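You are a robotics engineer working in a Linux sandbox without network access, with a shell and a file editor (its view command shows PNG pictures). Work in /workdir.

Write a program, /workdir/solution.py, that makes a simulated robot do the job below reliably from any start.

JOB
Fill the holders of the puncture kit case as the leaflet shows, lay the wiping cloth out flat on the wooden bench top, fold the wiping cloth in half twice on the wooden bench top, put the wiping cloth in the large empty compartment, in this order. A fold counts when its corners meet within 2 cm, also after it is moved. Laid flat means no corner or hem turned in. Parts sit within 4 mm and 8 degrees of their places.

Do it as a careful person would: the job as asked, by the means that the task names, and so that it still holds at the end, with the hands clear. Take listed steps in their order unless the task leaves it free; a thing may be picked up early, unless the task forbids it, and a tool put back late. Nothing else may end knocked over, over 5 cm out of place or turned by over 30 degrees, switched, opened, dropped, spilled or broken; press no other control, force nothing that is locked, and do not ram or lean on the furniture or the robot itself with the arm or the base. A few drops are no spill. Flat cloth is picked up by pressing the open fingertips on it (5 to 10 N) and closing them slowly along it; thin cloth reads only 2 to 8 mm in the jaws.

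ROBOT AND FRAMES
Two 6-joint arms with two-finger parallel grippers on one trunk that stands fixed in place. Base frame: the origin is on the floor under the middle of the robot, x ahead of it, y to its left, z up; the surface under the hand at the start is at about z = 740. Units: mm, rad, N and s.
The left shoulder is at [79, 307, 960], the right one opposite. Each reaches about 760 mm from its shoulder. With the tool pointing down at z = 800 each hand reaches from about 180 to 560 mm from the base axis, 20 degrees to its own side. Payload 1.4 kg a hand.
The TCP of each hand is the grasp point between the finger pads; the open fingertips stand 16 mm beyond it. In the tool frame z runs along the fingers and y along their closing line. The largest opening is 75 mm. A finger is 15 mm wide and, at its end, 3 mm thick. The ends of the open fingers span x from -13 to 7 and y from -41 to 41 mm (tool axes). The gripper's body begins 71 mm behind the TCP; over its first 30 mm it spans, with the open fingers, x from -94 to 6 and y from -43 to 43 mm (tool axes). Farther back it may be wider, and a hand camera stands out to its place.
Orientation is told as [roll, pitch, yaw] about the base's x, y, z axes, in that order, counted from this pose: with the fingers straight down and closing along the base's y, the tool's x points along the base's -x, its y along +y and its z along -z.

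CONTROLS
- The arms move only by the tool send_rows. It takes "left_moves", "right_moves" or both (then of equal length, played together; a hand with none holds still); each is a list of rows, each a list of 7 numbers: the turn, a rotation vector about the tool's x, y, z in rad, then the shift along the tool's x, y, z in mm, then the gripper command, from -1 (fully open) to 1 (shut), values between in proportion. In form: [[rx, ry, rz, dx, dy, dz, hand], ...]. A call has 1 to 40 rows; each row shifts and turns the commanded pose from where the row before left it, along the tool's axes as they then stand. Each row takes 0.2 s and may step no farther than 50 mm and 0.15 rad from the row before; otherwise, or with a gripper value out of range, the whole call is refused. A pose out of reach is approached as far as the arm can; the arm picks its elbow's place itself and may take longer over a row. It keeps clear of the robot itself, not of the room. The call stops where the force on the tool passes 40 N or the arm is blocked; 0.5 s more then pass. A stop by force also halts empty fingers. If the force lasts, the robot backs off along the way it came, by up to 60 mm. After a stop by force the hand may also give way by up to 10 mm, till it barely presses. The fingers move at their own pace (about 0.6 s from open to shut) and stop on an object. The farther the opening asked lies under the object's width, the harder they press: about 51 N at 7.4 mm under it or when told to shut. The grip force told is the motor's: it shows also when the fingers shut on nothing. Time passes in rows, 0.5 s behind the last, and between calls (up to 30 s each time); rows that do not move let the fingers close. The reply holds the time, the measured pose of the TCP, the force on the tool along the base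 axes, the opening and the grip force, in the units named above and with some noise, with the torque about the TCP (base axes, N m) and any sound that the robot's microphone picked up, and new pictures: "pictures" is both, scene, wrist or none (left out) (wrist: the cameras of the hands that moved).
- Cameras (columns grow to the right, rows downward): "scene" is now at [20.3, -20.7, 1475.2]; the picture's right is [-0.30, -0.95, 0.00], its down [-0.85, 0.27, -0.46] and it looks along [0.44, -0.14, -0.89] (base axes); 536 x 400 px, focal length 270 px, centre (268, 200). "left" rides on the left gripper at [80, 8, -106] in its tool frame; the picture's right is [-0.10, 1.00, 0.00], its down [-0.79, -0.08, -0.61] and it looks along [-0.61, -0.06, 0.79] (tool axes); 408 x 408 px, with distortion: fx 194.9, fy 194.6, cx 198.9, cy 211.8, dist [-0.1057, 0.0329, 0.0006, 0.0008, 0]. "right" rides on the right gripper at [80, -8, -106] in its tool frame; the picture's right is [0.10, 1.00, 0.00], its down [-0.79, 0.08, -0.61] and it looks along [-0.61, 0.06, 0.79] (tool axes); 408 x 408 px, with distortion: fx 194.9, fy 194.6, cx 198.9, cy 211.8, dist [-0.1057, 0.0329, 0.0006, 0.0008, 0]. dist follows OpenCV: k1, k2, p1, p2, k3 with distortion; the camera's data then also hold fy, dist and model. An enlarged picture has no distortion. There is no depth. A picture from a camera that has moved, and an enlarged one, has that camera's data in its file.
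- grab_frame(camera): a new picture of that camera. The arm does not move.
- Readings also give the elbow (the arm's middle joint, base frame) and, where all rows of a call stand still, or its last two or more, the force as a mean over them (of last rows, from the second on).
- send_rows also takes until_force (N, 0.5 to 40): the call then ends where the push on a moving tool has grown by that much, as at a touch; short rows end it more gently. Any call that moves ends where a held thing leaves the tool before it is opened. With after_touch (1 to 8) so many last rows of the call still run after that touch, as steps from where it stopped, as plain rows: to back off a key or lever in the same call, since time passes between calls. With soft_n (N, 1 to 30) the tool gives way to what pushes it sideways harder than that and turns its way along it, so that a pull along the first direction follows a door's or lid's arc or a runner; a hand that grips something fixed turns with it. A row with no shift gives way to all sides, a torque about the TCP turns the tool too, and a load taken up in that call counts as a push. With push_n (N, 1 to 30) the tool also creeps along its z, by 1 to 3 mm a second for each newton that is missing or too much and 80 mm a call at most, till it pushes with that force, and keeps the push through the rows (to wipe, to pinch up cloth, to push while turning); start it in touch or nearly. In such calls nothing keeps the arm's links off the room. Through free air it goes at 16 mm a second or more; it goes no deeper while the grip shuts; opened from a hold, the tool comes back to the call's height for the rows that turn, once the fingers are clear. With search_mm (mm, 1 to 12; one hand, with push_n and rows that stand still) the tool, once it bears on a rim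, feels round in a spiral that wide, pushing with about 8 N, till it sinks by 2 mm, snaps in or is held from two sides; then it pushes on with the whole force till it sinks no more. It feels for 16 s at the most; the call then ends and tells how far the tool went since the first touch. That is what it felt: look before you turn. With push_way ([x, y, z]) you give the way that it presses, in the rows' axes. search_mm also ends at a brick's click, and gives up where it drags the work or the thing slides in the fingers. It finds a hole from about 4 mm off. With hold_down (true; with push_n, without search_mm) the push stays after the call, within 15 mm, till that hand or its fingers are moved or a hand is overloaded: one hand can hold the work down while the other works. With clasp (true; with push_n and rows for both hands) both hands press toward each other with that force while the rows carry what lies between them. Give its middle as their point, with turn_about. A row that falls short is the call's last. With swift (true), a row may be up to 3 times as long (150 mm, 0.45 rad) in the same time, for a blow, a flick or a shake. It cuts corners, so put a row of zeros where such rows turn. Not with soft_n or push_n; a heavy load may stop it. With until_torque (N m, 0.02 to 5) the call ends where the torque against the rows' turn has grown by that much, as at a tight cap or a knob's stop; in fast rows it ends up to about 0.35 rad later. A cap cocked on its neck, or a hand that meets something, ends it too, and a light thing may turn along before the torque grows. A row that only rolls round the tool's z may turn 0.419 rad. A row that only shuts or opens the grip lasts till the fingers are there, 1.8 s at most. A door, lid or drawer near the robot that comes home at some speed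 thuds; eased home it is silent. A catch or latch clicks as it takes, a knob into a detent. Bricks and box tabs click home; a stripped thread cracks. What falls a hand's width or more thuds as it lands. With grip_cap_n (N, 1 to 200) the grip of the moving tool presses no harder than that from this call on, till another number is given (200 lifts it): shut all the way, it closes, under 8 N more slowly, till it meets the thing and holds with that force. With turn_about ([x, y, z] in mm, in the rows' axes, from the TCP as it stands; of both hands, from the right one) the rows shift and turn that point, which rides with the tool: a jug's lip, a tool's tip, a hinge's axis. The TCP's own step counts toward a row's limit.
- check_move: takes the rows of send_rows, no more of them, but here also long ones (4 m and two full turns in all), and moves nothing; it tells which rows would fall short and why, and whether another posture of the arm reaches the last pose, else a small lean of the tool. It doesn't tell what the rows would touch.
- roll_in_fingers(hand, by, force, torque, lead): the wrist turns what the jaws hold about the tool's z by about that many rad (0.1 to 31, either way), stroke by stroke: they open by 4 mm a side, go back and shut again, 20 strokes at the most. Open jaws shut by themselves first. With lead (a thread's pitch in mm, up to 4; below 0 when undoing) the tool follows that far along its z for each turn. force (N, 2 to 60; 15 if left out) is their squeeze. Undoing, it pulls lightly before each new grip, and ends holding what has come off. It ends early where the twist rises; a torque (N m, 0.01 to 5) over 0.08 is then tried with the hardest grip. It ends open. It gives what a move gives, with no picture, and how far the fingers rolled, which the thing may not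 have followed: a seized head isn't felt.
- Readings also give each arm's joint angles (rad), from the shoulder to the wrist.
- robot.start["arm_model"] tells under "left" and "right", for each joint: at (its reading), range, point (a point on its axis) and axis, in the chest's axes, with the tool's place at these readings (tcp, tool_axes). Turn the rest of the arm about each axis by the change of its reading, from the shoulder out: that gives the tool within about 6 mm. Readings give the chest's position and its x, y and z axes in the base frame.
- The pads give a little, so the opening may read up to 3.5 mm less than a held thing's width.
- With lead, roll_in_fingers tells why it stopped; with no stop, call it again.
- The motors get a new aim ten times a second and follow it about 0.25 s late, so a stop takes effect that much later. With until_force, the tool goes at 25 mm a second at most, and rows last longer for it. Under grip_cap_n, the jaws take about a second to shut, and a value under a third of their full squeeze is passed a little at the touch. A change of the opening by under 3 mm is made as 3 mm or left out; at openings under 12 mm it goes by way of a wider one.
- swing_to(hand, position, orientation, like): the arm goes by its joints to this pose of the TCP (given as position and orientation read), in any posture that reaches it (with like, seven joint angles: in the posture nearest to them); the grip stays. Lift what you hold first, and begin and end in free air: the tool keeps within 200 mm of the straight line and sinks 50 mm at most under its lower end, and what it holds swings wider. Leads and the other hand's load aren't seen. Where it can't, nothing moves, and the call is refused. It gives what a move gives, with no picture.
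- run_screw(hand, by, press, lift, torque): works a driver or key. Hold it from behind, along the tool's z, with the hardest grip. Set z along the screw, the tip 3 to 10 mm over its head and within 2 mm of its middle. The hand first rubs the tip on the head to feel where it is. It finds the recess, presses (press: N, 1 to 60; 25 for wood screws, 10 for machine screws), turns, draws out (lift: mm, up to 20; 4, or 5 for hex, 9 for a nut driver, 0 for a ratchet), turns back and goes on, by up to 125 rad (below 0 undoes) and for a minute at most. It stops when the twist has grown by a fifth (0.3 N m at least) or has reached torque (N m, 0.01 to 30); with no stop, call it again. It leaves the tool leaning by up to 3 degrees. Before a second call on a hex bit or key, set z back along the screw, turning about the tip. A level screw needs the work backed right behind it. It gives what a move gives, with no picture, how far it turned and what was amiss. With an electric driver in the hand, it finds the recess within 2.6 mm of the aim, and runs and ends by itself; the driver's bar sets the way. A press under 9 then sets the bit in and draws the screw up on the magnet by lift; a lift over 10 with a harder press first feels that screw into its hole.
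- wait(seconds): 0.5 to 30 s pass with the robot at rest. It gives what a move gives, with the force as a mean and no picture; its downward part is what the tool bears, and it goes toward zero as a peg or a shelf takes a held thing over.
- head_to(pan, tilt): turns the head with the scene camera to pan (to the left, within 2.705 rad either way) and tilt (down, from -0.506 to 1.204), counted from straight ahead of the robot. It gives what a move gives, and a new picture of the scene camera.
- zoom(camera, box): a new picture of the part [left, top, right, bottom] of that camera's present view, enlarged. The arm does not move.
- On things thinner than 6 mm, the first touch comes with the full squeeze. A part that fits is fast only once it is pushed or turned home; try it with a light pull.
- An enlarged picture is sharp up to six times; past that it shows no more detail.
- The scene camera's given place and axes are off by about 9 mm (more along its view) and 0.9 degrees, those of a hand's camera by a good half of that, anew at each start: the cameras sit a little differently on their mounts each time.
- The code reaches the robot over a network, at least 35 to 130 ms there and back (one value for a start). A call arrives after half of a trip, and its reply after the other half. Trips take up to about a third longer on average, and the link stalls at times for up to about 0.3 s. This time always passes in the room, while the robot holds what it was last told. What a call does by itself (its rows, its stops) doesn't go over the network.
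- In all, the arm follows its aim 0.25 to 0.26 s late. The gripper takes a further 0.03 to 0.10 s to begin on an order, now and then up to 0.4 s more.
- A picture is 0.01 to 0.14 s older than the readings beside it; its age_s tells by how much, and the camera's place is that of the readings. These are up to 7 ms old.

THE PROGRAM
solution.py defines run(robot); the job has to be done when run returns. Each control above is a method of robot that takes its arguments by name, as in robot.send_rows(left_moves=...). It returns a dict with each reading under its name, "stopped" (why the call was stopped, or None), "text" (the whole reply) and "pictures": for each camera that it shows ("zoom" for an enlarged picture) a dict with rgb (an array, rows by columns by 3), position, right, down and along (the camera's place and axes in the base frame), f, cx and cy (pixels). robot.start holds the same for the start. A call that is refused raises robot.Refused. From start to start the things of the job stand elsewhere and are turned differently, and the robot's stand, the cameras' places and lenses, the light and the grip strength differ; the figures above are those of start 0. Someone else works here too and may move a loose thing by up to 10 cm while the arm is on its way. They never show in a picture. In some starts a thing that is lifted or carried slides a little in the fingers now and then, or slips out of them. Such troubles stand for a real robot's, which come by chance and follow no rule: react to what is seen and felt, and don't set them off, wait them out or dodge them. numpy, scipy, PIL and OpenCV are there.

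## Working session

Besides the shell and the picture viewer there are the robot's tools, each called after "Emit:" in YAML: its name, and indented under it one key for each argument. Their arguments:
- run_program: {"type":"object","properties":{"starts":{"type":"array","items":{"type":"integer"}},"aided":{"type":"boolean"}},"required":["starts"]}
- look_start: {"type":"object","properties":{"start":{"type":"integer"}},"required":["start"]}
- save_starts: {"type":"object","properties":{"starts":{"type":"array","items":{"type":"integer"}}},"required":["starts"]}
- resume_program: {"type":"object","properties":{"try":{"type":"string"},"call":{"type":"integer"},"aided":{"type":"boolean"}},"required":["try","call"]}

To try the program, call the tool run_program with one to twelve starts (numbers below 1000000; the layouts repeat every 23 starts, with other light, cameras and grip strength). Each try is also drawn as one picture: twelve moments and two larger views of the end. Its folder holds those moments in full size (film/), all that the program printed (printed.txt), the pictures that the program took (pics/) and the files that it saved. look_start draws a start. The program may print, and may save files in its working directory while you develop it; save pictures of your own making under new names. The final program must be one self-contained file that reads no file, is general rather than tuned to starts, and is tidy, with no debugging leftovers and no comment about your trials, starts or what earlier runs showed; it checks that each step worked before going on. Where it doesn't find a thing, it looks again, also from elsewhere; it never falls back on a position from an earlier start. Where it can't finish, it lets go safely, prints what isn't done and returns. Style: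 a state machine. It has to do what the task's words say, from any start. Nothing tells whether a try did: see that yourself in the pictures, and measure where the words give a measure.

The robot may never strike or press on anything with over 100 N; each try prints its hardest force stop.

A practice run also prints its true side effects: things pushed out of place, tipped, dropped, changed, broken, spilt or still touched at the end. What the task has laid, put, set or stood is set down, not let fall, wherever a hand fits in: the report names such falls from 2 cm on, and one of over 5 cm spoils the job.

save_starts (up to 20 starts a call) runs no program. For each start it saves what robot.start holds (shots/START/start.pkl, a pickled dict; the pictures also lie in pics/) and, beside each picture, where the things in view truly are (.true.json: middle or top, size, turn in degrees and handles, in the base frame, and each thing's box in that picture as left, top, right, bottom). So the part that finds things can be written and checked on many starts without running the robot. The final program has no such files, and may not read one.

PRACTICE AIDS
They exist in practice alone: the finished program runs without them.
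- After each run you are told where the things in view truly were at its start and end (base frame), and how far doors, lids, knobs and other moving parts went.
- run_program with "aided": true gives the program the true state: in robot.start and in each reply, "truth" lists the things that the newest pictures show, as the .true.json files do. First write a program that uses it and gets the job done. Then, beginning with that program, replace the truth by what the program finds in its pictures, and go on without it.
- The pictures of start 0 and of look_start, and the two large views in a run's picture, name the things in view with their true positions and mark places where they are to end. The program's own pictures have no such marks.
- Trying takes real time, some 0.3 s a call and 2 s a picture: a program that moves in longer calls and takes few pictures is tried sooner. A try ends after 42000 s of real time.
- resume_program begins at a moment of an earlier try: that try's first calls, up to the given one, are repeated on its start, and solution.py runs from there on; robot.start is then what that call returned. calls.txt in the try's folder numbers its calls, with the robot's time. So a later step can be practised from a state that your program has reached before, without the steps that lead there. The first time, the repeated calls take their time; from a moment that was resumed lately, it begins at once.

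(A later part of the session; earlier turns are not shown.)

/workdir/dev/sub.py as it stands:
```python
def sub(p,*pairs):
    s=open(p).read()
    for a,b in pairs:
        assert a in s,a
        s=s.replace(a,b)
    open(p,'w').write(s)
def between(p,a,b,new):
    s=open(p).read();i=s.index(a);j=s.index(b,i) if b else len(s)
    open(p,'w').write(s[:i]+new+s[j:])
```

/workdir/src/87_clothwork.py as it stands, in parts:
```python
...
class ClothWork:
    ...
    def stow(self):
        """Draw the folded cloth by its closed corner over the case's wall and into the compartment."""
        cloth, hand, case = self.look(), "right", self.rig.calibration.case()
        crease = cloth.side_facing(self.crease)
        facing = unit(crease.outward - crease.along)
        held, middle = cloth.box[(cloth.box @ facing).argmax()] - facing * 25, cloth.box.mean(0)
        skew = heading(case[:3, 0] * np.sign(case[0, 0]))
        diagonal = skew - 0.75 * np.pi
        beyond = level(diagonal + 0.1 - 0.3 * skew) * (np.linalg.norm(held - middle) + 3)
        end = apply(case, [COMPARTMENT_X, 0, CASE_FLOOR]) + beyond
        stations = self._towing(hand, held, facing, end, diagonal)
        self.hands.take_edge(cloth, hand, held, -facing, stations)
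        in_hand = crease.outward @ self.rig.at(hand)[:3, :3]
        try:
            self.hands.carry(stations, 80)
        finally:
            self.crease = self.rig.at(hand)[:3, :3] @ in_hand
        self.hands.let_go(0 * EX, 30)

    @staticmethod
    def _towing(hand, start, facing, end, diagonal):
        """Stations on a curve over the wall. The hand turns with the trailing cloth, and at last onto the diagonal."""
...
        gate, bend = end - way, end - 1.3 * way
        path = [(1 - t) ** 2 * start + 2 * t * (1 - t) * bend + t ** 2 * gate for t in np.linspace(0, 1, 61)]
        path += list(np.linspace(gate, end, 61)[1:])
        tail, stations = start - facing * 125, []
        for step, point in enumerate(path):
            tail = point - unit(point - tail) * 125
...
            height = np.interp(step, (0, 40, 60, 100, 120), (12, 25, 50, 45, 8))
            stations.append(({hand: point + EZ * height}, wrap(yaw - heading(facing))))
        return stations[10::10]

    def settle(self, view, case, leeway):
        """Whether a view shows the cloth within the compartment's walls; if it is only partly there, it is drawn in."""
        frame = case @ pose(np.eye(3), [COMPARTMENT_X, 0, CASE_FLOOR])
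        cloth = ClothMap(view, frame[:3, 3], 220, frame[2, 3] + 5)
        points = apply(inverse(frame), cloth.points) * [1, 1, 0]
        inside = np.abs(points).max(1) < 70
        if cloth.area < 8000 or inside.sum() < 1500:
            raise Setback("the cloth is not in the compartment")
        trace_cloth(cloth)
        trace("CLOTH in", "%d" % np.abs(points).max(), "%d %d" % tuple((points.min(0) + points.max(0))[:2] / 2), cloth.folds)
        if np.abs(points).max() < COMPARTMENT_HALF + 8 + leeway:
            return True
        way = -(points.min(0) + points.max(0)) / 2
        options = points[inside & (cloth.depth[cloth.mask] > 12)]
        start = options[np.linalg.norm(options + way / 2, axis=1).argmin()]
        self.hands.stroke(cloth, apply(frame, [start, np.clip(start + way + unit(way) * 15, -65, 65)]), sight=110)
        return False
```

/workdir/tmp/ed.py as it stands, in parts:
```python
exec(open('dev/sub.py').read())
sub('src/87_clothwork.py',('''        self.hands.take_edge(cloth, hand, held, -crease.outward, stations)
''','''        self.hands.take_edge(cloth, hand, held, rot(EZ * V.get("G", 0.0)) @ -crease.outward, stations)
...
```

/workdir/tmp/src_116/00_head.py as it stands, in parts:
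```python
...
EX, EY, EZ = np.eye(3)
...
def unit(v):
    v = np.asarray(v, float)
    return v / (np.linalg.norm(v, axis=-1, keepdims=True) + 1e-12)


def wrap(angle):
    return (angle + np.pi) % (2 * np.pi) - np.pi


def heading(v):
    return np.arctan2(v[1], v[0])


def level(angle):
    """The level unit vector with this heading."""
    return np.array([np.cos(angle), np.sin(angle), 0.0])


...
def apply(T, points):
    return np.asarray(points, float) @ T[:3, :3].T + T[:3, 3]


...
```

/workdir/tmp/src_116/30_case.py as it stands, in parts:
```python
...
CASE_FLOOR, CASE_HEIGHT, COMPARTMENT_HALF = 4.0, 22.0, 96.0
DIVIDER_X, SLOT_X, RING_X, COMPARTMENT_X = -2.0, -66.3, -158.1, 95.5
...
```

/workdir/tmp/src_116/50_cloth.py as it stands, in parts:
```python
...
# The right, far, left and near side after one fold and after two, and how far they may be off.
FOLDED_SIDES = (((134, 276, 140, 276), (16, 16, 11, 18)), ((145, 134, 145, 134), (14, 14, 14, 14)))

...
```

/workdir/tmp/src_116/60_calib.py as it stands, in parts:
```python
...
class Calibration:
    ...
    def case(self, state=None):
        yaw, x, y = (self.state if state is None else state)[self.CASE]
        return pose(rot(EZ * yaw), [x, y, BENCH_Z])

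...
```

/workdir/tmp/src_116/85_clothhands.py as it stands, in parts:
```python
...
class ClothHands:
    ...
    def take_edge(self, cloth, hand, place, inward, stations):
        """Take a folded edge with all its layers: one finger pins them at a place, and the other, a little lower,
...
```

Emit:
resume_program:
  try: "118_start172"
  call: 467

```text
start 172: the program ran to its end; ended at 769 s after 6 calls; force stops 0; side effects: wiping cloth is still touched; picture: runs/119_start172/film.png
truly, at the start (base frame, mm): puncture kit case middle [453.0, -28.0, 751.0], turned -99.0 degrees; tyre lever middle [367.0, 325.0, 754.0], turned -34.0 degrees; tyre lever middle [385.0, 202.0, 755.0], turned -93.0 degrees; gas cartridge middle [387.0, 245.0, 760.0], turned -93.0 degrees; gas cartridge middle [383.0, 155.0, 760.0], turned -93.0 degrees; patch tin middle [268.0, 177.0, 760.0], turned 42.0 degrees; spoke key middle [289.0, 240.0, 757.0], turned 93.0 degrees; glue bottle middle [291.0, 293.0, 775.0], turned -9.0 degrees; wiping cloth middle [601.0, 311.0, 757.0], its own corners [[632.0, 347.0, 745.0], [666.0, 295.0, 741.0], [518.0, 282.0, 741.0], [532.0, 416.0, 741.0]], 28% lying open; wooden bench top top [590.0, -200.0, 740.0], turned -90.0 degrees; large empty compartment top [547.0, -44.0, 744.0], turned -99.0 degrees; puncture parts board middle [326.0, 226.0, 746.0], turned -93.0 degrees
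truly, at the end (base frame, mm): puncture kit case middle [409.0, -439.0, 751.0], turned -101.0 degrees; tyre lever middle [349.0, -404.0, 750.0], turned -100.0 degrees; patch tin middle [265.0, -350.0, 755.0], turned 12.0 degrees; spoke key middle [252.0, -418.0, 752.0], turned 48.0 degrees; wiping cloth middle [445.0, -71.0, 744.0], its own corners [[517.0, 64.0, 744.0], [496.0, -205.0, 747.0], [494.0, -210.0, 741.0], [515.0, 61.0, 741.0]], 49% lying open; wooden bench top top [590.0, -200.0, 740.0], turned -90.0 degrees; puncture parts board middle [326.0, 226.0, 746.0], turned -92.0 degrees
38165 [134.  286.7 147.4 263.2] 1 1.9 [358.2, -183.6, 789.1] [0.927, 0.134, -1.363]
[ WARN:0@895.546] global loadsave.cpp:1063 imwrite_ Unsupported depth image for selected encoder is fallbacked to CV_8U.
```

```bash
cd /workdir && python3 - <<'E'
exec(open('dev/sub.py').read())
sub('src/50_cloth.py',('(((134, 276, 140, 276), (16, 16, 11, 18)), ((145, 134, 145, 134), (14, 14, 14, 14)))','(((134, 278, 141, 268), (17, 19, 14, 26)), ((145, 137, 144, 138), (16, 16, 16, 17)))'))
between('src/87_clothwork.py','        skew = heading(case[:3, 0] * np.sign(case[0, 0]))','        self.hands.take_edge(cloth, hand, held, -facing','''        diagonal = level(0.8 * heading(case[:3, 0] * np.sign(case[0, 0])) - V.get("F", 0.73) * np.pi)
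        end = apply(case, [COMPARTMENT_X, 0, CASE_FLOOR]) + diagonal * np.linalg.norm(held - middle)
        stations = self._towing(hand, held, facing, end, diagonal)
''')
between('src/87_clothwork.py','    def _towing(','    def settle(','''    def _towing(hand, start, facing, end, onward):
        """Stations that tow the cloth like a trailer, from facing one way to another, and lift it over the wall."""
        first, last, sweep = start - facing * 125, end - onward * 125, V.get("S", 0.42) * np.linalg.norm(end - start)
        tail = CubicHermiteSpline((0, 1), (first, last), (3 * sweep * facing, 3 * sweep * onward))
        stations = []
        for share in np.linspace(0, 1, 19)[1:]:
            way = unit(tail(share, 1) * [1, 1, 0])
            point = tail(share) + way * 125
            height = np.interp(np.linalg.norm(point - end), (0, 60, 220, 300, 450), (8, 42, 48, 25, 12))
            stations.append(({hand: point + EZ * height}, wrap(heading(way) - heading(facing))))
        return stations

''')
E
grep -n "scipy" src/00_head.py; cat > tmp/t.py <<'E'
import numpy as np
from scipy.interpolate import CubicHermiteSpline as C
L=lambda a:np.array([np.cos(a),np.sin(a)])
for S in (.25,.3,.35,.42):
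 for sk,cx in ((-.26,95),(0,95),(.3,95),(.5,-95),(-.2,-95)):
  c=np.array([400,-380-150*abs(np.sin(sk))])+L(sk)*cx;o=L(.8*sk-.73*np.pi);e=c+o*75;s=np.array([395,-5]);f=L(-2.356);w=S*np.linalg.norm(e-s)
  t=C((0,1),(s-125*f,e-125*o),(3*w*f,3*w*o));u=np.linspace(0,1,19);d=t(u,1);d/=np.linalg.norm(d,axis=1)[:,None];p=t(u)+125*d
  st=np.diff(p,axis=0);m=d[1:]+d[:-1];a=np.degrees(np.arctan2(m[:,0]*st[:,1]-m[:,1]*st[:,0],(m*st).sum(1)))
  q=(p-c)@np.array([L(sk),L(sk+np.pi/2)]).T;k=np.nonzero(np.abs(q).max(1)>96)[0][-1]
  print(S,sk,cx,'pull',a.max().round(),a.min().round(),a[-1].round(),'xmax',p[:,0].max().round(),'cross',q[k].round(),q[k+1].round(),np.linalg.norm(p[k:k+2]-e,axis=1).round())
E
python3 tmp/t.py
```

```text
14:from scipy import ndimage
15:from scipy.spatial import ConvexHull, cKDTree
16:from scipy.spatial.transform import Rotation
0.25 -0.26 95 pull 65.0 -67.0 -67.0 xmax 575.0 cross [ 54. 102.] [67. 70.] [190. 172.]
0.25 0 95 pull 66.0 -65.0 -65.0 xmax 565.0 cross [ 59. 105.] [66. 76.] [194. 175.]
0.25 0.3 95 pull 61.0 -55.0 -55.0 xmax 542.0 cross [ 74. 104.] [72. 74.] [202. 178.]
0.25 0.5 -95 pull 36.0 -16.0 -16.0 xmax 395.0 cross [ 98. 100.] [77. 72.] [215. 180.]
0.25 -0.2 -95 pull 51.0 -53.0 -53.0 xmax 410.0 cross [ 66. 111.] [65. 81.] [204. 179.]
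0.3 -0.26 95 pull 59.0 -61.0 -61.0 xmax 584.0 cross [ 62. 108.] [75. 76.] [199. 182.]
0.3 0 95 pull 59.0 -59.0 -59.0 xmax 572.0 cross [ 66. 109.] [73. 80.] [201. 184.]
0.3 0.3 95 pull 53.0 -48.0 -48.0 xmax 548.0 cross [ 80. 107.] [79. 78.] [208. 186.]
0.3 0.5 -95 pull 28.0 -14.0 -14.0 xmax 395.0 cross [102. 104.] [83. 77.] [221. 188.]
0.3 -0.2 -95 pull 43.0 -45.0 -45.0 xmax 409.0 cross [ 73. 113.] [72. 84.] [209. 185.]
0.35 -0.26 95 pull 53.0 -57.0 -54.0 xmax 593.0 cross [ 70. 114.] [83. 83.] [208. 192.]
0.35 0 95 pull 55.0 -53.0 -52.0 xmax 580.0 cross [ 73. 113.] [81. 85.] [209. 193.]
0.35 0.3 95 pull 50.0 -42.0 -42.0 xmax 553.0 cross [ 87. 110.] [87. 83.] [215. 195.]
0.35 0.5 -95 pull 22.0 -13.0 -13.0 xmax 395.0 cross [107. 108.] [89. 82.] [227. 196.]
0.35 -0.2 -95 pull 37.0 -39.0 -39.0 xmax 412.0 cross [ 80. 114.] [79. 87.] [214. 192.]
0.42 -0.26 95 pull 49.0 -54.0 -45.0 xmax 607.0 cross [99. 59.] [93. 25.] [188. 163.]
0.42 0 95 pull 52.0 -50.0 -44.0 xmax 591.0 cross [ 83. 120.] [92. 93.] [221. 206.]
0.42 0.3 95 pull 49.0 -38.0 -35.0 xmax 562.0 cross [98. 89.] [94. 62.] [208. 187.]
0.42 0.5 -95 pull 22.0 -11.0 -11.0 xmax 395.0 cross [98. 88.] [80. 64.] [207. 177.]
0.42 -0.2 -95 pull 32.0 -35.0 -30.0 xmax 421.0 cross [ 91. 117.] [91. 91.] [223. 203.]
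```

```bash
cd /workdir && sed -i 's/^from scipy import ndimage/from scipy import ndimage\nfrom scipy.interpolate import CubicHermiteSpline/' src/00_head.py && sed -i 's/(0, 60, 220, 300, 450)/(0, 60, 230, 310, 450)/' src/87_clothwork.py && dev/j.sh "pics=1,nofill=1,stop='restore'" && python3 -m py_compile solution.py
```

```text
(no output)
```

Emit:
run_program:
  starts: [167,153,168,163,157,172,170,171,162,161]
  aided: true

```text
start 167: the program ran to its end; ended at 368 s after 303 calls; force stops 0; side effects: none; picture: runs/120_start167/film.png
truly, at the start (base frame, mm): puncture kit case middle [453.0, -196.0, 751.0], turned -105.0 degrees; tyre lever middle [475.0, 170.0, 754.0], turned -110.0 degrees; tyre lever middle [439.0, 48.0, 755.0], turned -89.0 degrees; gas cartridge middle [438.0, 92.0, 760.0], turned -89.0 degrees; gas cartridge middle [484.0, -6.0, 760.0], turned -105.0 degrees; patch tin middle [310.0, 6.0, 760.0], turned -89.0 degrees; spoke key middle [308.0, 76.0, 757.0], turned -89.0 degrees; glue bottle middle [342.0, 152.0, 775.0], turned -35.0 degrees; wiping cloth middle [689.0, 132.0, 756.0], its own corners [[745.0, 161.0, 741.0], [758.0, 89.0, 741.0], [627.0, 53.0, 743.0], [675.0, 258.0, 741.0]], 32% lying open; wooden bench top top [640.0, -350.0, 740.0], turned -90.0 degrees; large empty compartment top [546.0, -220.0, 744.0], turned -105.0 degrees; torch middle [489.0, 644.0, 970.0], turned 1.0 degrees; puncture parts board middle [378.0, 69.0, 746.0], turned -89.0 degrees
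truly, at the end (base frame, mm): puncture kit case middle [396.0, -615.0, 751.0], turned -105.0 degrees; tyre lever middle [475.0, 170.0, 754.0], turned -110.0 degrees; tyre lever middle [439.0, 48.0, 755.0], turned -89.0 degrees; gas cartridge middle [438.0, 92.0, 760.0], turned -89.0 degrees; gas cartridge middle [484.0, -6.0, 760.0], turned -105.0 degrees; patch tin middle [310.0, 6.0, 760.0], turned -89.0 degrees; spoke key middle [308.0, 76.0, 757.0], turned -89.0 degrees; glue bottle middle [342.0, 152.0, 775.0], turned -35.0 degrees; wiping cloth middle [478.0, -642.0, 756.0], its own corners [[581.0, -630.0, 747.0], [536.0, -600.0, 752.0], [489.0, -580.0, 762.0], [584.0, -636.0, 766.0]], 23% lying open; wooden bench top top [640.0, -350.0, 740.0], turned -90.0 degrees; large empty compartment top [489.0, -639.0, 744.0], turned -105.0 degrees

start 153: the program ran to its end; ended at 318 s after 229 calls; force stops 0; side effects: none; picture: runs/120_start153/film.png
truly, at the start (base frame, mm): puncture kit case middle [509.0, -108.0, 751.0], turned -105.0 degrees; tyre lever middle [374.0, 264.0, 755.0], turned 142.0 degrees; tyre lever middle [443.0, 142.0, 755.0], turned -92.0 degrees; gas cartridge middle [387.0, 181.0, 760.0], turned -98.0 degrees; gas cartridge middle [442.0, 96.0, 760.0], turned -92.0 degrees; patch tin middle [312.0, 108.0, 760.0], turned -92.0 degrees; spoke key middle [303.0, 165.0, 757.0], turned 83.0 degrees; glue bottle middle [297.0, 261.0, 775.0], turned 48.0 degrees; wiping cloth middle [696.0, 203.0, 757.0], its own corners [[736.0, 236.0, 745.0], [761.0, 156.0, 741.0], [597.0, 145.0, 743.0], [656.0, 317.0, 742.0]], 29% lying open; wooden bench top top [640.0, -250.0, 740.0], turned -90.0 degrees; large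 empty compartment top [602.0, -132.0, 744.0], turned -105.0 degrees; puncture parts board middle [384.0, 166.0, 746.0], turned -92.0 degrees
truly, at the end (base frame, mm): puncture kit case middle [397.0, -518.0, 751.0], turned -104.0 degrees; tyre lever middle [374.0, 264.0, 755.0], turned 142.0 degrees; tyre lever middle [443.0, 142.0, 755.0], turned -92.0 degrees; gas cartridge middle [387.0, 181.0, 760.0], turned -98.0 degrees; gas cartridge middle [442.0, 96.0, 760.0], turned -92.0 degrees; patch tin middle [312.0, 108.0, 760.0], turned -92.0 degrees; spoke key middle [303.0, 165.0, 757.0], turned 83.0 degrees; glue bottle middle [297.0, 261.0, 775.0], turned 48.0 degrees; wiping cloth middle [508.0, -567.0, 749.0], its own corners [[588.0, -538.0, 758.0], [586.0, -528.0, 763.0], [591.0, -529.0, 769.0], [588.0, -542.0, 757.0]], 27% lying open; wooden bench top top [640.0, -250.0, 740.0], turned -90.0 degrees; large empty compartment top [490.0, -541.0, 744.0], turned -104.0 degrees; puncture parts board middle [384.0, 166.0, 746.0], turned -92.0 degrees

start 168: the program ran to its end; ended at 285 s after 220 calls; force stops 0; side effects: none; picture: runs/120_start168/film.png
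truly, at the start (base frame, mm): puncture kit case middle [450.0, -86.0, 751.0], turned -94.0 degrees; tyre lever middle [369.0, 239.0, 755.0], turned -90.0 degrees; tyre lever middle [370.0, 149.0, 755.0], turned -90.0 degrees; gas cartridge middle [370.0, 193.0, 760.0], turned -90.0 degrees; gas cartridge middle [370.0, 103.0, 760.0], turned -90.0 degrees; patch tin middle [240.0, 110.0, 760.0], turned -90.0 degrees; spoke key middle [240.0, 180.0, 757.0], turned -90.0 degrees; glue bottle middle [265.0, 233.0, 775.0], turned 167.0 degrees; wiping cloth middle [622.0, 235.0, 752.0], its own corners [[654.0, 244.0, 743.0], [671.0, 186.0, 741.0], [503.0, 199.0, 743.0], [598.0, 364.0, 742.0]], 33% lying open; wooden bench top top [590.0, -250.0, 740.0], turned -90.0 degrees; large empty compartment top [546.0, -92.0, 744.0], turned -94.0 degrees; puncture parts board middle [310.0, 171.0, 746.0], turned -90.0 degrees
truly, at the end (base frame, mm): puncture kit case middle [404.0, -485.0, 751.0], turned -93.0 degrees; tyre lever middle [369.0, 239.0, 755.0], turned -90.0 degrees; tyre lever middle [370.0, 149.0, 755.0], turned -90.0 degrees; gas cartridge middle [370.0, 193.0, 760.0], turned -90.0 degrees; gas cartridge middle [370.0, 103.0, 760.0], turned -90.0 degrees; patch tin middle [240.0, 110.0, 760.0], turned -90.0 degrees; spoke key middle [240.0, 180.0, 757.0], turned -90.0 degrees; glue bottle middle [265.0, 233.0, 775.0], turned 167.0 degrees; wiping cloth middle [518.0, -513.0, 749.0], its own corners [[596.0, -483.0, 764.0], [593.0, -464.0, 757.0], [591.0, -463.0, 758.0], [595.0, -493.0, 764.0]], 28% lying open; wooden bench top top [590.0, -250.0, 740.0], turned -90.0 degrees; large empty compartment top [499.0, -491.0, 744.0], turned -93.0 degrees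; puncture parts board middle [310.0, 171.0, 746.0], turned -90.0 degrees

start 163: the program ran to its end; ended at 302 s after 215 calls; force stops 0; side effects: none; picture: runs/120_start163/film.png
truly, at the start (base frame, mm): puncture kit case middle [339.0, -52.0, 751.0], turned -91.0 degrees; tyre lever middle [395.0, 105.0, 755.0], turned -90.0 degrees; tyre lever middle [330.0, 153.0, 755.0], turned -90.0 degrees; gas cartridge middle [330.0, 197.0, 760.0], turned -90.0 degrees; gas cartridge middle [284.0, 100.0, 760.0], turned -61.0 degrees; patch tin middle [349.0, 258.0, 760.0], turned -45.0 degrees; spoke key middle [248.0, 238.0, 757.0], turned 10.0 degrees; glue bottle middle [182.0, 129.0, 775.0], turned -170.0 degrees; wiping cloth middle [555.0, 296.0, 757.0], its own corners [[578.0, 324.0, 744.0], [626.0, 273.0, 741.0], [494.0, 244.0, 741.0], [462.0, 387.0, 739.0]], 27% lying open; wooden bench top top [540.0, -250.0, 740.0], turned -90.0 degrees; large empty compartment top [435.0, -54.0, 744.0], turned -91.0 degrees; puncture parts board middle [270.0, 175.0, 746.0], turned -90.0 degrees
truly, at the end (base frame, mm): puncture kit case middle [403.0, -472.0, 751.0], turned -91.0 degrees; tyre lever middle [395.0, 105.0, 755.0], turned -90.0 degrees; tyre lever middle [330.0, 153.0, 755.0], turned -90.0 degrees; gas cartridge middle [330.0, 197.0, 760.0], turned -90.0 degrees; gas cartridge middle [284.0, 100.0, 760.0], turned -61.0 degrees; patch tin middle [349.0, 258.0, 760.0], turned -45.0 degrees; spoke key middle [248.0, 238.0, 757.0], turned 10.0 degrees; glue bottle middle [182.0, 129.0, 775.0], turned -170.0 degrees; wiping cloth middle [506.0, -471.0, 751.0], its own corners [[553.0, -402.0, 745.0], [561.0, -398.0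, 753.0], [564.0, -401.0, 758.0], [566.0, -413.0, 745.0]], 27% lying open; wooden bench top top [540.0, -250.0, 740.0], turned -90.0 degrees; large empty compartment top [499.0, -474.0, 744.0], turned -91.0 degrees; puncture parts board middle [270.0, 175.0, 746.0], turned -90.0 degrees

start 157: the program ran to its end; ended at 376 s after 292 calls; force stops 0; side effects: none; picture: runs/120_start157/film.png
truly, at the start (base frame, mm): puncture kit case middle [405.0, -140.0, 751.0], turned -102.0 degrees; tyre lever middle [398.0, 185.0, 755.0], turned -89.0 degrees; tyre lever middle [399.0, 95.0, 755.0], turned -89.0 degrees; gas cartridge middle [398.0, 139.0, 760.0], turned -89.0 degrees; gas cartridge middle [399.0, 49.0, 760.0], turned -89.0 degrees; patch tin middle [279.0, 52.0, 760.0], turned 15.0 degrees; spoke key middle [268.0, 125.0, 757.0], turned -89.0 degrees; glue bottle middle [298.0, 195.0, 775.0], turned -83.0 degrees; wiping cloth middle [598.0, 155.0, 759.0], its own corners [[633.0, 175.0, 741.0], [656.0, 104.0, 741.0], [521.0, 88.0, 744.0], [564.0, 282.0, 741.0]], 30% lying open; wooden bench top top [590.0, -300.0, 740.0], turned -90.0 degrees; large empty compartment top [499.0, -160.0, 744.0], turned -102.0 degrees; torch middle [439.0, 694.0, 970.0], turned 1.0 degrees; puncture parts board middle [339.0, 117.0, 746.0], turned -89.0 degrees
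truly, at the end (base frame, mm): puncture kit case middle [405.0, -558.0, 751.0], turned -102.0 degrees; tyre lever middle [398.0, 185.0, 755.0], turned -89.0 degrees; tyre lever middle [399.0, 95.0, 755.0], turned -89.0 degrees; gas cartridge middle [398.0, 139.0, 760.0], turned -89.0 degrees; gas cartridge middle [399.0, 49.0, 760.0], turned -89.0 degrees; patch tin middle [279.0, 52.0, 760.0], turned 15.0 degrees; spoke key middle [268.0, 125.0, 757.0], turned -89.0 degrees; glue bottle middle [298.0, 195.0, 775.0], turned -83.0 degrees; wiping cloth middle [492.0, -583.0, 755.0], its own corners [[591.0, -574.0, 749.0], [550.0, -549.0, 757.0], [526.0, -533.0, 751.0], [597.0, -593.0, 770.0]], 25% lying open; wooden bench top top [590.0, -300.0, 740.0], turned -90.0 degrees; large empty compartment top [499.0, -578.0, 744.0], turned -102.0 degrees; puncture parts board middle [339.0, 117.0, 746.0], turned -89.0 degrees

start 172: the program ran to its end; ended at 298 s after 216 calls; force stops 0; side effects: none; picture: runs/120_start172/film.png
truly, at the start (base frame, mm): puncture kit case middle [453.0, -28.0, 751.0], turned -99.0 degrees; tyre lever middle [367.0, 325.0, 754.0], turned -34.0 degrees; tyre lever middle [385.0, 202.0, 755.0], turned -93.0 degrees; gas cartridge middle [387.0, 245.0, 760.0], turned -93.0 degrees; gas cartridge middle [383.0, 155.0, 760.0], turned -93.0 degrees; patch tin middle [268.0, 177.0, 760.0], turned 42.0 degrees; spoke key middle [289.0, 240.0, 757.0], turned 93.0 degrees; glue bottle middle [291.0, 293.0, 775.0], turned -9.0 degrees; wiping cloth middle [601.0, 311.0, 757.0], its own corners [[632.0, 347.0, 745.0], [666.0, 295.0, 741.0], [518.0, 282.0, 741.0], [532.0, 416.0, 741.0]], 28% lying open;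 wooden bench top top [590.0, -200.0, 740.0], turned -90.0 degrees; large empty compartment top [547.0, -44.0, 744.0], turned -99.0 degrees; puncture parts board middle [326.0, 226.0, 746.0], turned -93.0 degrees
truly, at the end (base frame, mm): puncture kit case middle [405.0, -440.0, 751.0], turned -99.0 degrees; tyre lever middle [367.0, 325.0, 754.0], turned -34.0 degrees; tyre lever middle [385.0, 202.0, 755.0], turned -93.0 degrees; gas cartridge middle [387.0, 245.0, 760.0], turned -93.0 degrees; gas cartridge middle [383.0, 155.0, 760.0], turned -93.0 degrees; patch tin middle [268.0, 177.0, 760.0], turned 42.0 degrees; spoke key middle [289.0, 240.0, 757.0], turned 93.0 degrees; glue bottle middle [291.0, 293.0, 775.0], turned -9.0 degrees; wiping cloth middle [519.0, -475.0, 748.0], its own corners [[600.0, -434.0, 748.0], [585.0, -429.0, 755.0], [599.0, -427.0, 757.0], [599.0, -438.0, 746.0]], 27% lying open; wooden bench top top [590.0, -200.0, 740.0], turned -90.0 degrees; large empty compartment top [500.0, -456.0, 744.0], turned -99.0 degrees; puncture parts board middle [326.0, 226.0, 746.0], turned -93.0 degrees

start 170: the program ran to its end; ended at 286 s after 206 calls; force stops 0; side effects: none; picture: runs/120_start170/film.png
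truly, at the start (base frame, mm): puncture kit case middle [404.0, -262.0, 751.0], turned -75.0 degrees; tyre lever middle [338.0, 110.0, 755.0], turned -113.0 degrees; tyre lever middle [380.0, 3.0, 755.0], turned -90.0 degrees; gas cartridge middle [520.0, 53.0, 751.0], turned -37.0 degrees; gas cartridge middle [355.0, -43.0, 760.0], turned 90.0 degrees; patch tin middle [266.0, -28.0, 760.0], turned -91.0 degrees; spoke key middle [451.0, -41.0, 755.0], turned -16.0 degrees; glue bottle middle [238.0, 167.0, 753.0], turned 0.0 degrees; wiping cloth middle [643.0, 116.0, 757.0], its own corners [[665.0, 154.0, 741.0], [726.0, 106.0, 741.0], [583.0, 24.0, 742.0], [556.0, 221.0, 741.0]], 31% lying open; wooden bench top top [590.0, -400.0, 740.0], turned -90.0 degrees; large empty compartment top [497.0, -237.0, 744.0], turned -75.0 degrees; torch middle [439.0, 594.0, 970.0], turned 1.0 degrees; puncture parts board middle [320.0, 25.0, 746.0], turned -90.0 degrees
truly, at the end (base frame, mm): puncture kit case middle [410.0, -656.0, 751.0], turned -72.0 degrees; tyre lever middle [338.0, 110.0, 755.0], turned -113.0 degrees; tyre lever middle [380.0, 3.0, 755.0], turned -90.0 degrees; gas cartridge middle [474.0, 87.0, 751.0], turned -36.0 degrees; gas cartridge middle [355.0, -43.0, 760.0], turned 90.0 degrees; patch tin middle [266.0, -28.0, 760.0], turned -91.0 degrees; spoke key middle [451.0, -41.0, 755.0], turned -16.0 degrees; glue bottle middle [238.0, 167.0, 753.0], turned 0.0 degrees; wiping cloth middle [522.0, -633.0, 752.0], its own corners [[590.0, -589.0, 767.0], [586.0, -578.0, 763.0], [558.0, -551.0, 745.0], [596.0, -608.0, 768.0]], 28% lying open; wooden bench top top [590.0, -400.0, 740.0], turned -90.0 degrees; large empty compartment top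 [502.0, -627.0, 744.0], turned -72.0 degrees

start 171: the program ran to its end; ended at 267 s after 201 calls; force stops 0; side effects: none; picture: runs/120_start171/film.png
truly, at the start (base frame, mm): puncture kit case middle [348.0, -202.0, 751.0], turned 79.0 degrees; tyre lever middle [309.0, 177.0, 754.0], turned -63.0 degrees; tyre lever middle [321.0, 52.0, 755.0], turned -96.0 degrees; gas cartridge middle [326.0, 95.0, 760.0], turned -96.0 degrees; gas cartridge middle [316.0, 6.0, 760.0], turned -96.0 degrees; patch tin middle [188.0, 27.0, 760.0], turned -96.0 degrees; spoke key middle [212.0, 110.0, 757.0], turned 169.0 degrees; glue bottle middle [182.0, 177.0, 775.0], turned 125.0 degrees; wiping cloth middle [583.0, 184.0, 760.0], its own corners [[623.0, 199.0, 741.0], [648.0, 104.0, 741.0], [474.0, 149.0, 743.0], [558.0, 297.0, 716.0]], 27% lying open; wooden bench top top [540.0, -350.0, 740.0], turned -90.0 degrees; large empty compartment top [254.0, -184.0, 744.0], turned 79.0 degrees; puncture parts board middle [264.0, 80.0, 746.0], turned -96.0 degrees
truly, at the end (base frame, mm): puncture kit case middle [384.0, -603.0, 751.0], turned 77.0 degrees; tyre lever middle [309.0, 177.0, 754.0], turned -63.0 degrees; tyre lever middle [321.0, 52.0, 755.0], turned -96.0 degrees; gas cartridge middle [326.0, 95.0, 760.0], turned -96.0 degrees; gas cartridge middle [316.0, 6.0, 760.0], turned -96.0 degrees; patch tin middle [188.0, 27.0, 760.0], turned -96.0 degrees; spoke key middle [212.0, 110.0, 757.0], turned 169.0 degrees; wiping cloth middle [315.0, -599.0, 749.0], its own corners [[392.0, -558.0, 760.0], [391.0, -552.0, 760.0], [390.0, -550.0, 762.0], [393.0, -561.0, 759.0]], 26% lying open; wooden bench top top [540.0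, -350.0, 740.0], turned -90.0 degrees; large empty compartment top [291.0, -581.0, 744.0], turned 77.0 degrees; puncture parts board middle [264.0, 80.0, 746.0], turned -96.0 degrees

start 162: the program ran to its end; ended at 318 s after 232 calls; force stops 0; side effects: none; picture: runs/120_start162/film.png
truly, at the start (base frame, mm): puncture kit case middle [389.0, -122.0, 751.0], turned 118.0 degrees; tyre lever middle [337.0, 268.0, 755.0], turned -74.0 degrees; tyre lever middle [330.0, 153.0, 755.0], turned -90.0 degrees; gas cartridge middle [330.0, 197.0, 760.0], turned -90.0 degrees; gas cartridge middle [330.0, 107.0, 760.0], turned -90.0 degrees; patch tin middle [200.0, 114.0, 760.0], turned -90.0 degrees; spoke key middle [200.0, 184.0, 757.0], turned -90.0 degrees; glue bottle middle [225.0, 242.0, 775.0], turned -52.0 degrees; wiping cloth middle [610.0, 237.0, 761.0], its own corners [[646.0, 266.0, 741.0], [678.0, 196.0, 741.0], [530.0, 184.0, 741.0], [574.0, 355.0, 741.0]], 32% lying open; wooden bench top top [540.0, -250.0, 740.0], turned -90.0 degrees; large empty compartment top [304.0, -167.0, 744.0], turned 118.0 degrees; puncture parts board middle [270.0, 175.0, 746.0], turned -90.0 degrees
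truly, at the end (base frame, mm): puncture kit case middle [409.0, -542.0, 751.0], turned 120.0 degrees; tyre lever middle [330.0, 153.0, 755.0], turned -90.0 degrees; gas cartridge middle [330.0, 197.0, 760.0], turned -90.0 degrees; gas cartridge middle [330.0, 107.0, 760.0], turned -90.0 degrees; patch tin middle [200.0, 114.0, 760.0], turned -90.0 degrees; wiping cloth middle [319.0, -583.0, 748.0], its own corners [[340.0, -500.0, 746.0], [325.0, -492.0, 754.0], [332.0, -492.0, 758.0], [341.0, -499.0, 745.0]], 28% lying open; wooden bench top top [540.0, -250.0, 740.0], turned -90.0 degrees; large empty compartment top [327.0, -590.0, 744.0], turned 120.0 degrees; puncture parts board middle [270.0, 175.0, 746.0], turned -90.0 degrees

start 161: the program ran to its end; ended at 342 s after 267 calls; force stops 0; side effects: none; picture: runs/120_start161/film.png
truly, at the start (base frame, mm): puncture kit case middle [422.0, -237.0, 751.0], turned -80.0 degrees; tyre lever middle [430.0, 115.0, 754.0], turned -154.0 degrees; tyre lever middle [375.0, 1.0, 755.0], turned -99.0 degrees; gas cartridge middle [381.0, 44.0, 760.0], turned -99.0 degrees; gas cartridge middle [368.0, -45.0, 760.0], turned -99.0 degrees; patch tin middle [240.0, -18.0, 760.0], turned -99.0 degrees; spoke key middle [251.0, 51.0, 757.0], turned -99.0 degrees; glue bottle middle [305.0, 110.0, 775.0], turned -87.0 degrees; wiping cloth middle [620.0, 58.0, 755.0], its own corners [[685.0, 81.0, 741.0], [686.0, 8.0, 741.0], [523.0, 1.0, 743.0], [595.0, 186.0, 741.0]], 31% lying open; large empty compartment top [516.0, -221.0, 744.0], turned -80.0 degrees; torch middle [439.0, 594.0, 970.0], turned 1.0 degrees; puncture parts board middle [319.0, 31.0, 746.0], turned -99.0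 degrees
truly, at the end (base frame, mm): puncture kit case middle [409.0, -656.0, 751.0], turned -79.0 degrees; tyre lever middle [430.0, 115.0, 754.0], turned -154.0 degrees; tyre lever middle [375.0, 1.0, 755.0], turned -99.0 degrees; gas cartridge middle [381.0, 44.0, 760.0], turned -99.0 degrees; gas cartridge middle [368.0, -45.0, 760.0], turned -99.0 degrees; patch tin middle [240.0, -18.0, 760.0], turned -99.0 degrees; spoke key middle [251.0, 51.0, 757.0], turned -99.0 degrees; glue bottle middle [305.0, 110.0, 775.0], turned -87.0 degrees; wiping cloth middle [501.0, -642.0, 756.0], its own corners [[591.0, -600.0, 754.0], [542.0, -578.0, 748.0], [518.0, -577.0, 747.0], [596.0, -613.0, 769.0]], 24% lying open; wooden bench top top [590.0, -400.0, 740.0], turned -90.0 degrees; large empty compartment top [503.0, -638.0, 744.0], turned -79.0 degrees
```

```bash
cd /workdir && ls src tmp/src_116 && diff -r src tmp/src_116
```

```text
src:
00_head.py
10_arm.py
20_view.py
30_case.py
35_board.py
40_parts.py
50_cloth.py
55_layout.py
60_calib.py
70_rig.py
80_job.py
82_planner.py
83_filler.py
85_clothhands.py
87_clothwork.py
90_machine.py

tmp/src_116:
00_head.py
10_arm.py
20_view.py
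30_case.py
35_board.py
40_parts.py
50_cloth.py
55_layout.py
60_calib.py
70_rig.py
80_job.py
82_planner.py
83_filler.py
85_clothhands.py
87_clothwork.py
90_machine.py
diff -r src/00_head.py tmp/src_116/00_head.py
15d14
< from scipy.interpolate import CubicHermiteSpline
diff -r src/50_cloth.py tmp/src_116/50_cloth.py
7c7
< FOLDED_SIDES = (((134, 278, 141, 268), (17, 19, 14, 26)), ((145, 137, 144, 138), (16, 16, 16, 17)))
---
> FOLDED_SIDES = (((134, 276, 140, 276), (16, 16, 11, 18)), ((145, 134, 145, 134), (14, 14, 14, 14)))
diff -r src/87_clothwork.py tmp/src_116/87_clothwork.py
251,252c251,254
<         diagonal = level(0.8 * heading(case[:3, 0] * np.sign(case[0, 0])) - V.get("F", 0.73) * np.pi)
<         end = apply(case, [COMPARTMENT_X, 0, CASE_FLOOR]) + diagonal * np.linalg.norm(held - middle)
---
>         skew = heading(case[:3, 0] * np.sign(case[0, 0]))
>         diagonal = skew - 0.75 * np.pi
>         beyond = level(diagonal + 0.1 - 0.3 * skew) * (np.linalg.norm(held - middle) + 3)
>         end = apply(case, [COMPARTMENT_X, 0, CASE_FLOOR]) + beyond
263,273c265,277
<     def _towing(hand, start, facing, end, onward):
<         """Stations that tow the cloth like a trailer, from facing one way to another, and lift it over the wall."""
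<         first, last, sweep = start - facing * 125, end - onward * 125, V.get("S", 0.42) * np.linalg.norm(end - start)
<         tail = CubicHermiteSpline((0, 1), (first, last), (3 * sweep * facing, 3 * sweep * onward))
<         stations = []
<         for share in np.linspace(0, 1, 19)[1:]:
<             way = unit(tail(share, 1) * [1, 1, 0])
<             point = tail(share) + way * 125
<             height = np.interp(np.linalg.norm(point - end), (0, 60, 230, 310, 450), (8, 42, 48, 25, 12))
<             stations.append(({hand: point + EZ * height}, wrap(heading(way) - heading(facing))))
<         return stations
---
>     def _towing(hand, start, facing, end, diagonal):
>         """Stations on a curve over the wall. The hand turns with the trailing cloth, and at last onto the diagonal."""
>         way = level(diagonal + 0.15) * min(np.linalg.norm(end - start) / 2, 200)
>         gate, bend = end - way, end - 1.3 * way
>         path = [(1 - t) ** 2 * start + 2 * t * (1 - t) * bend + t ** 2 * gate for t in np.linspace(0, 1, 61)]
>         path += list(np.linspace(gate, end, 61)[1:])
>         tail, stations = start - facing * 125, []
>         for step, point in enumerate(path):
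>             tail = point - unit(point - tail) * 125
>             yaw = np.interp(step, (85, 120), (heading(point - tail), diagonal - 0.3))
>             height = np.interp(step, (0, 40, 60, 100, 120), (12, 25, 50, 45, 8))
>             stations.append(({hand: point + EZ * height}, wrap(yaw - heading(facing))))
>         return stations[10::10]
```

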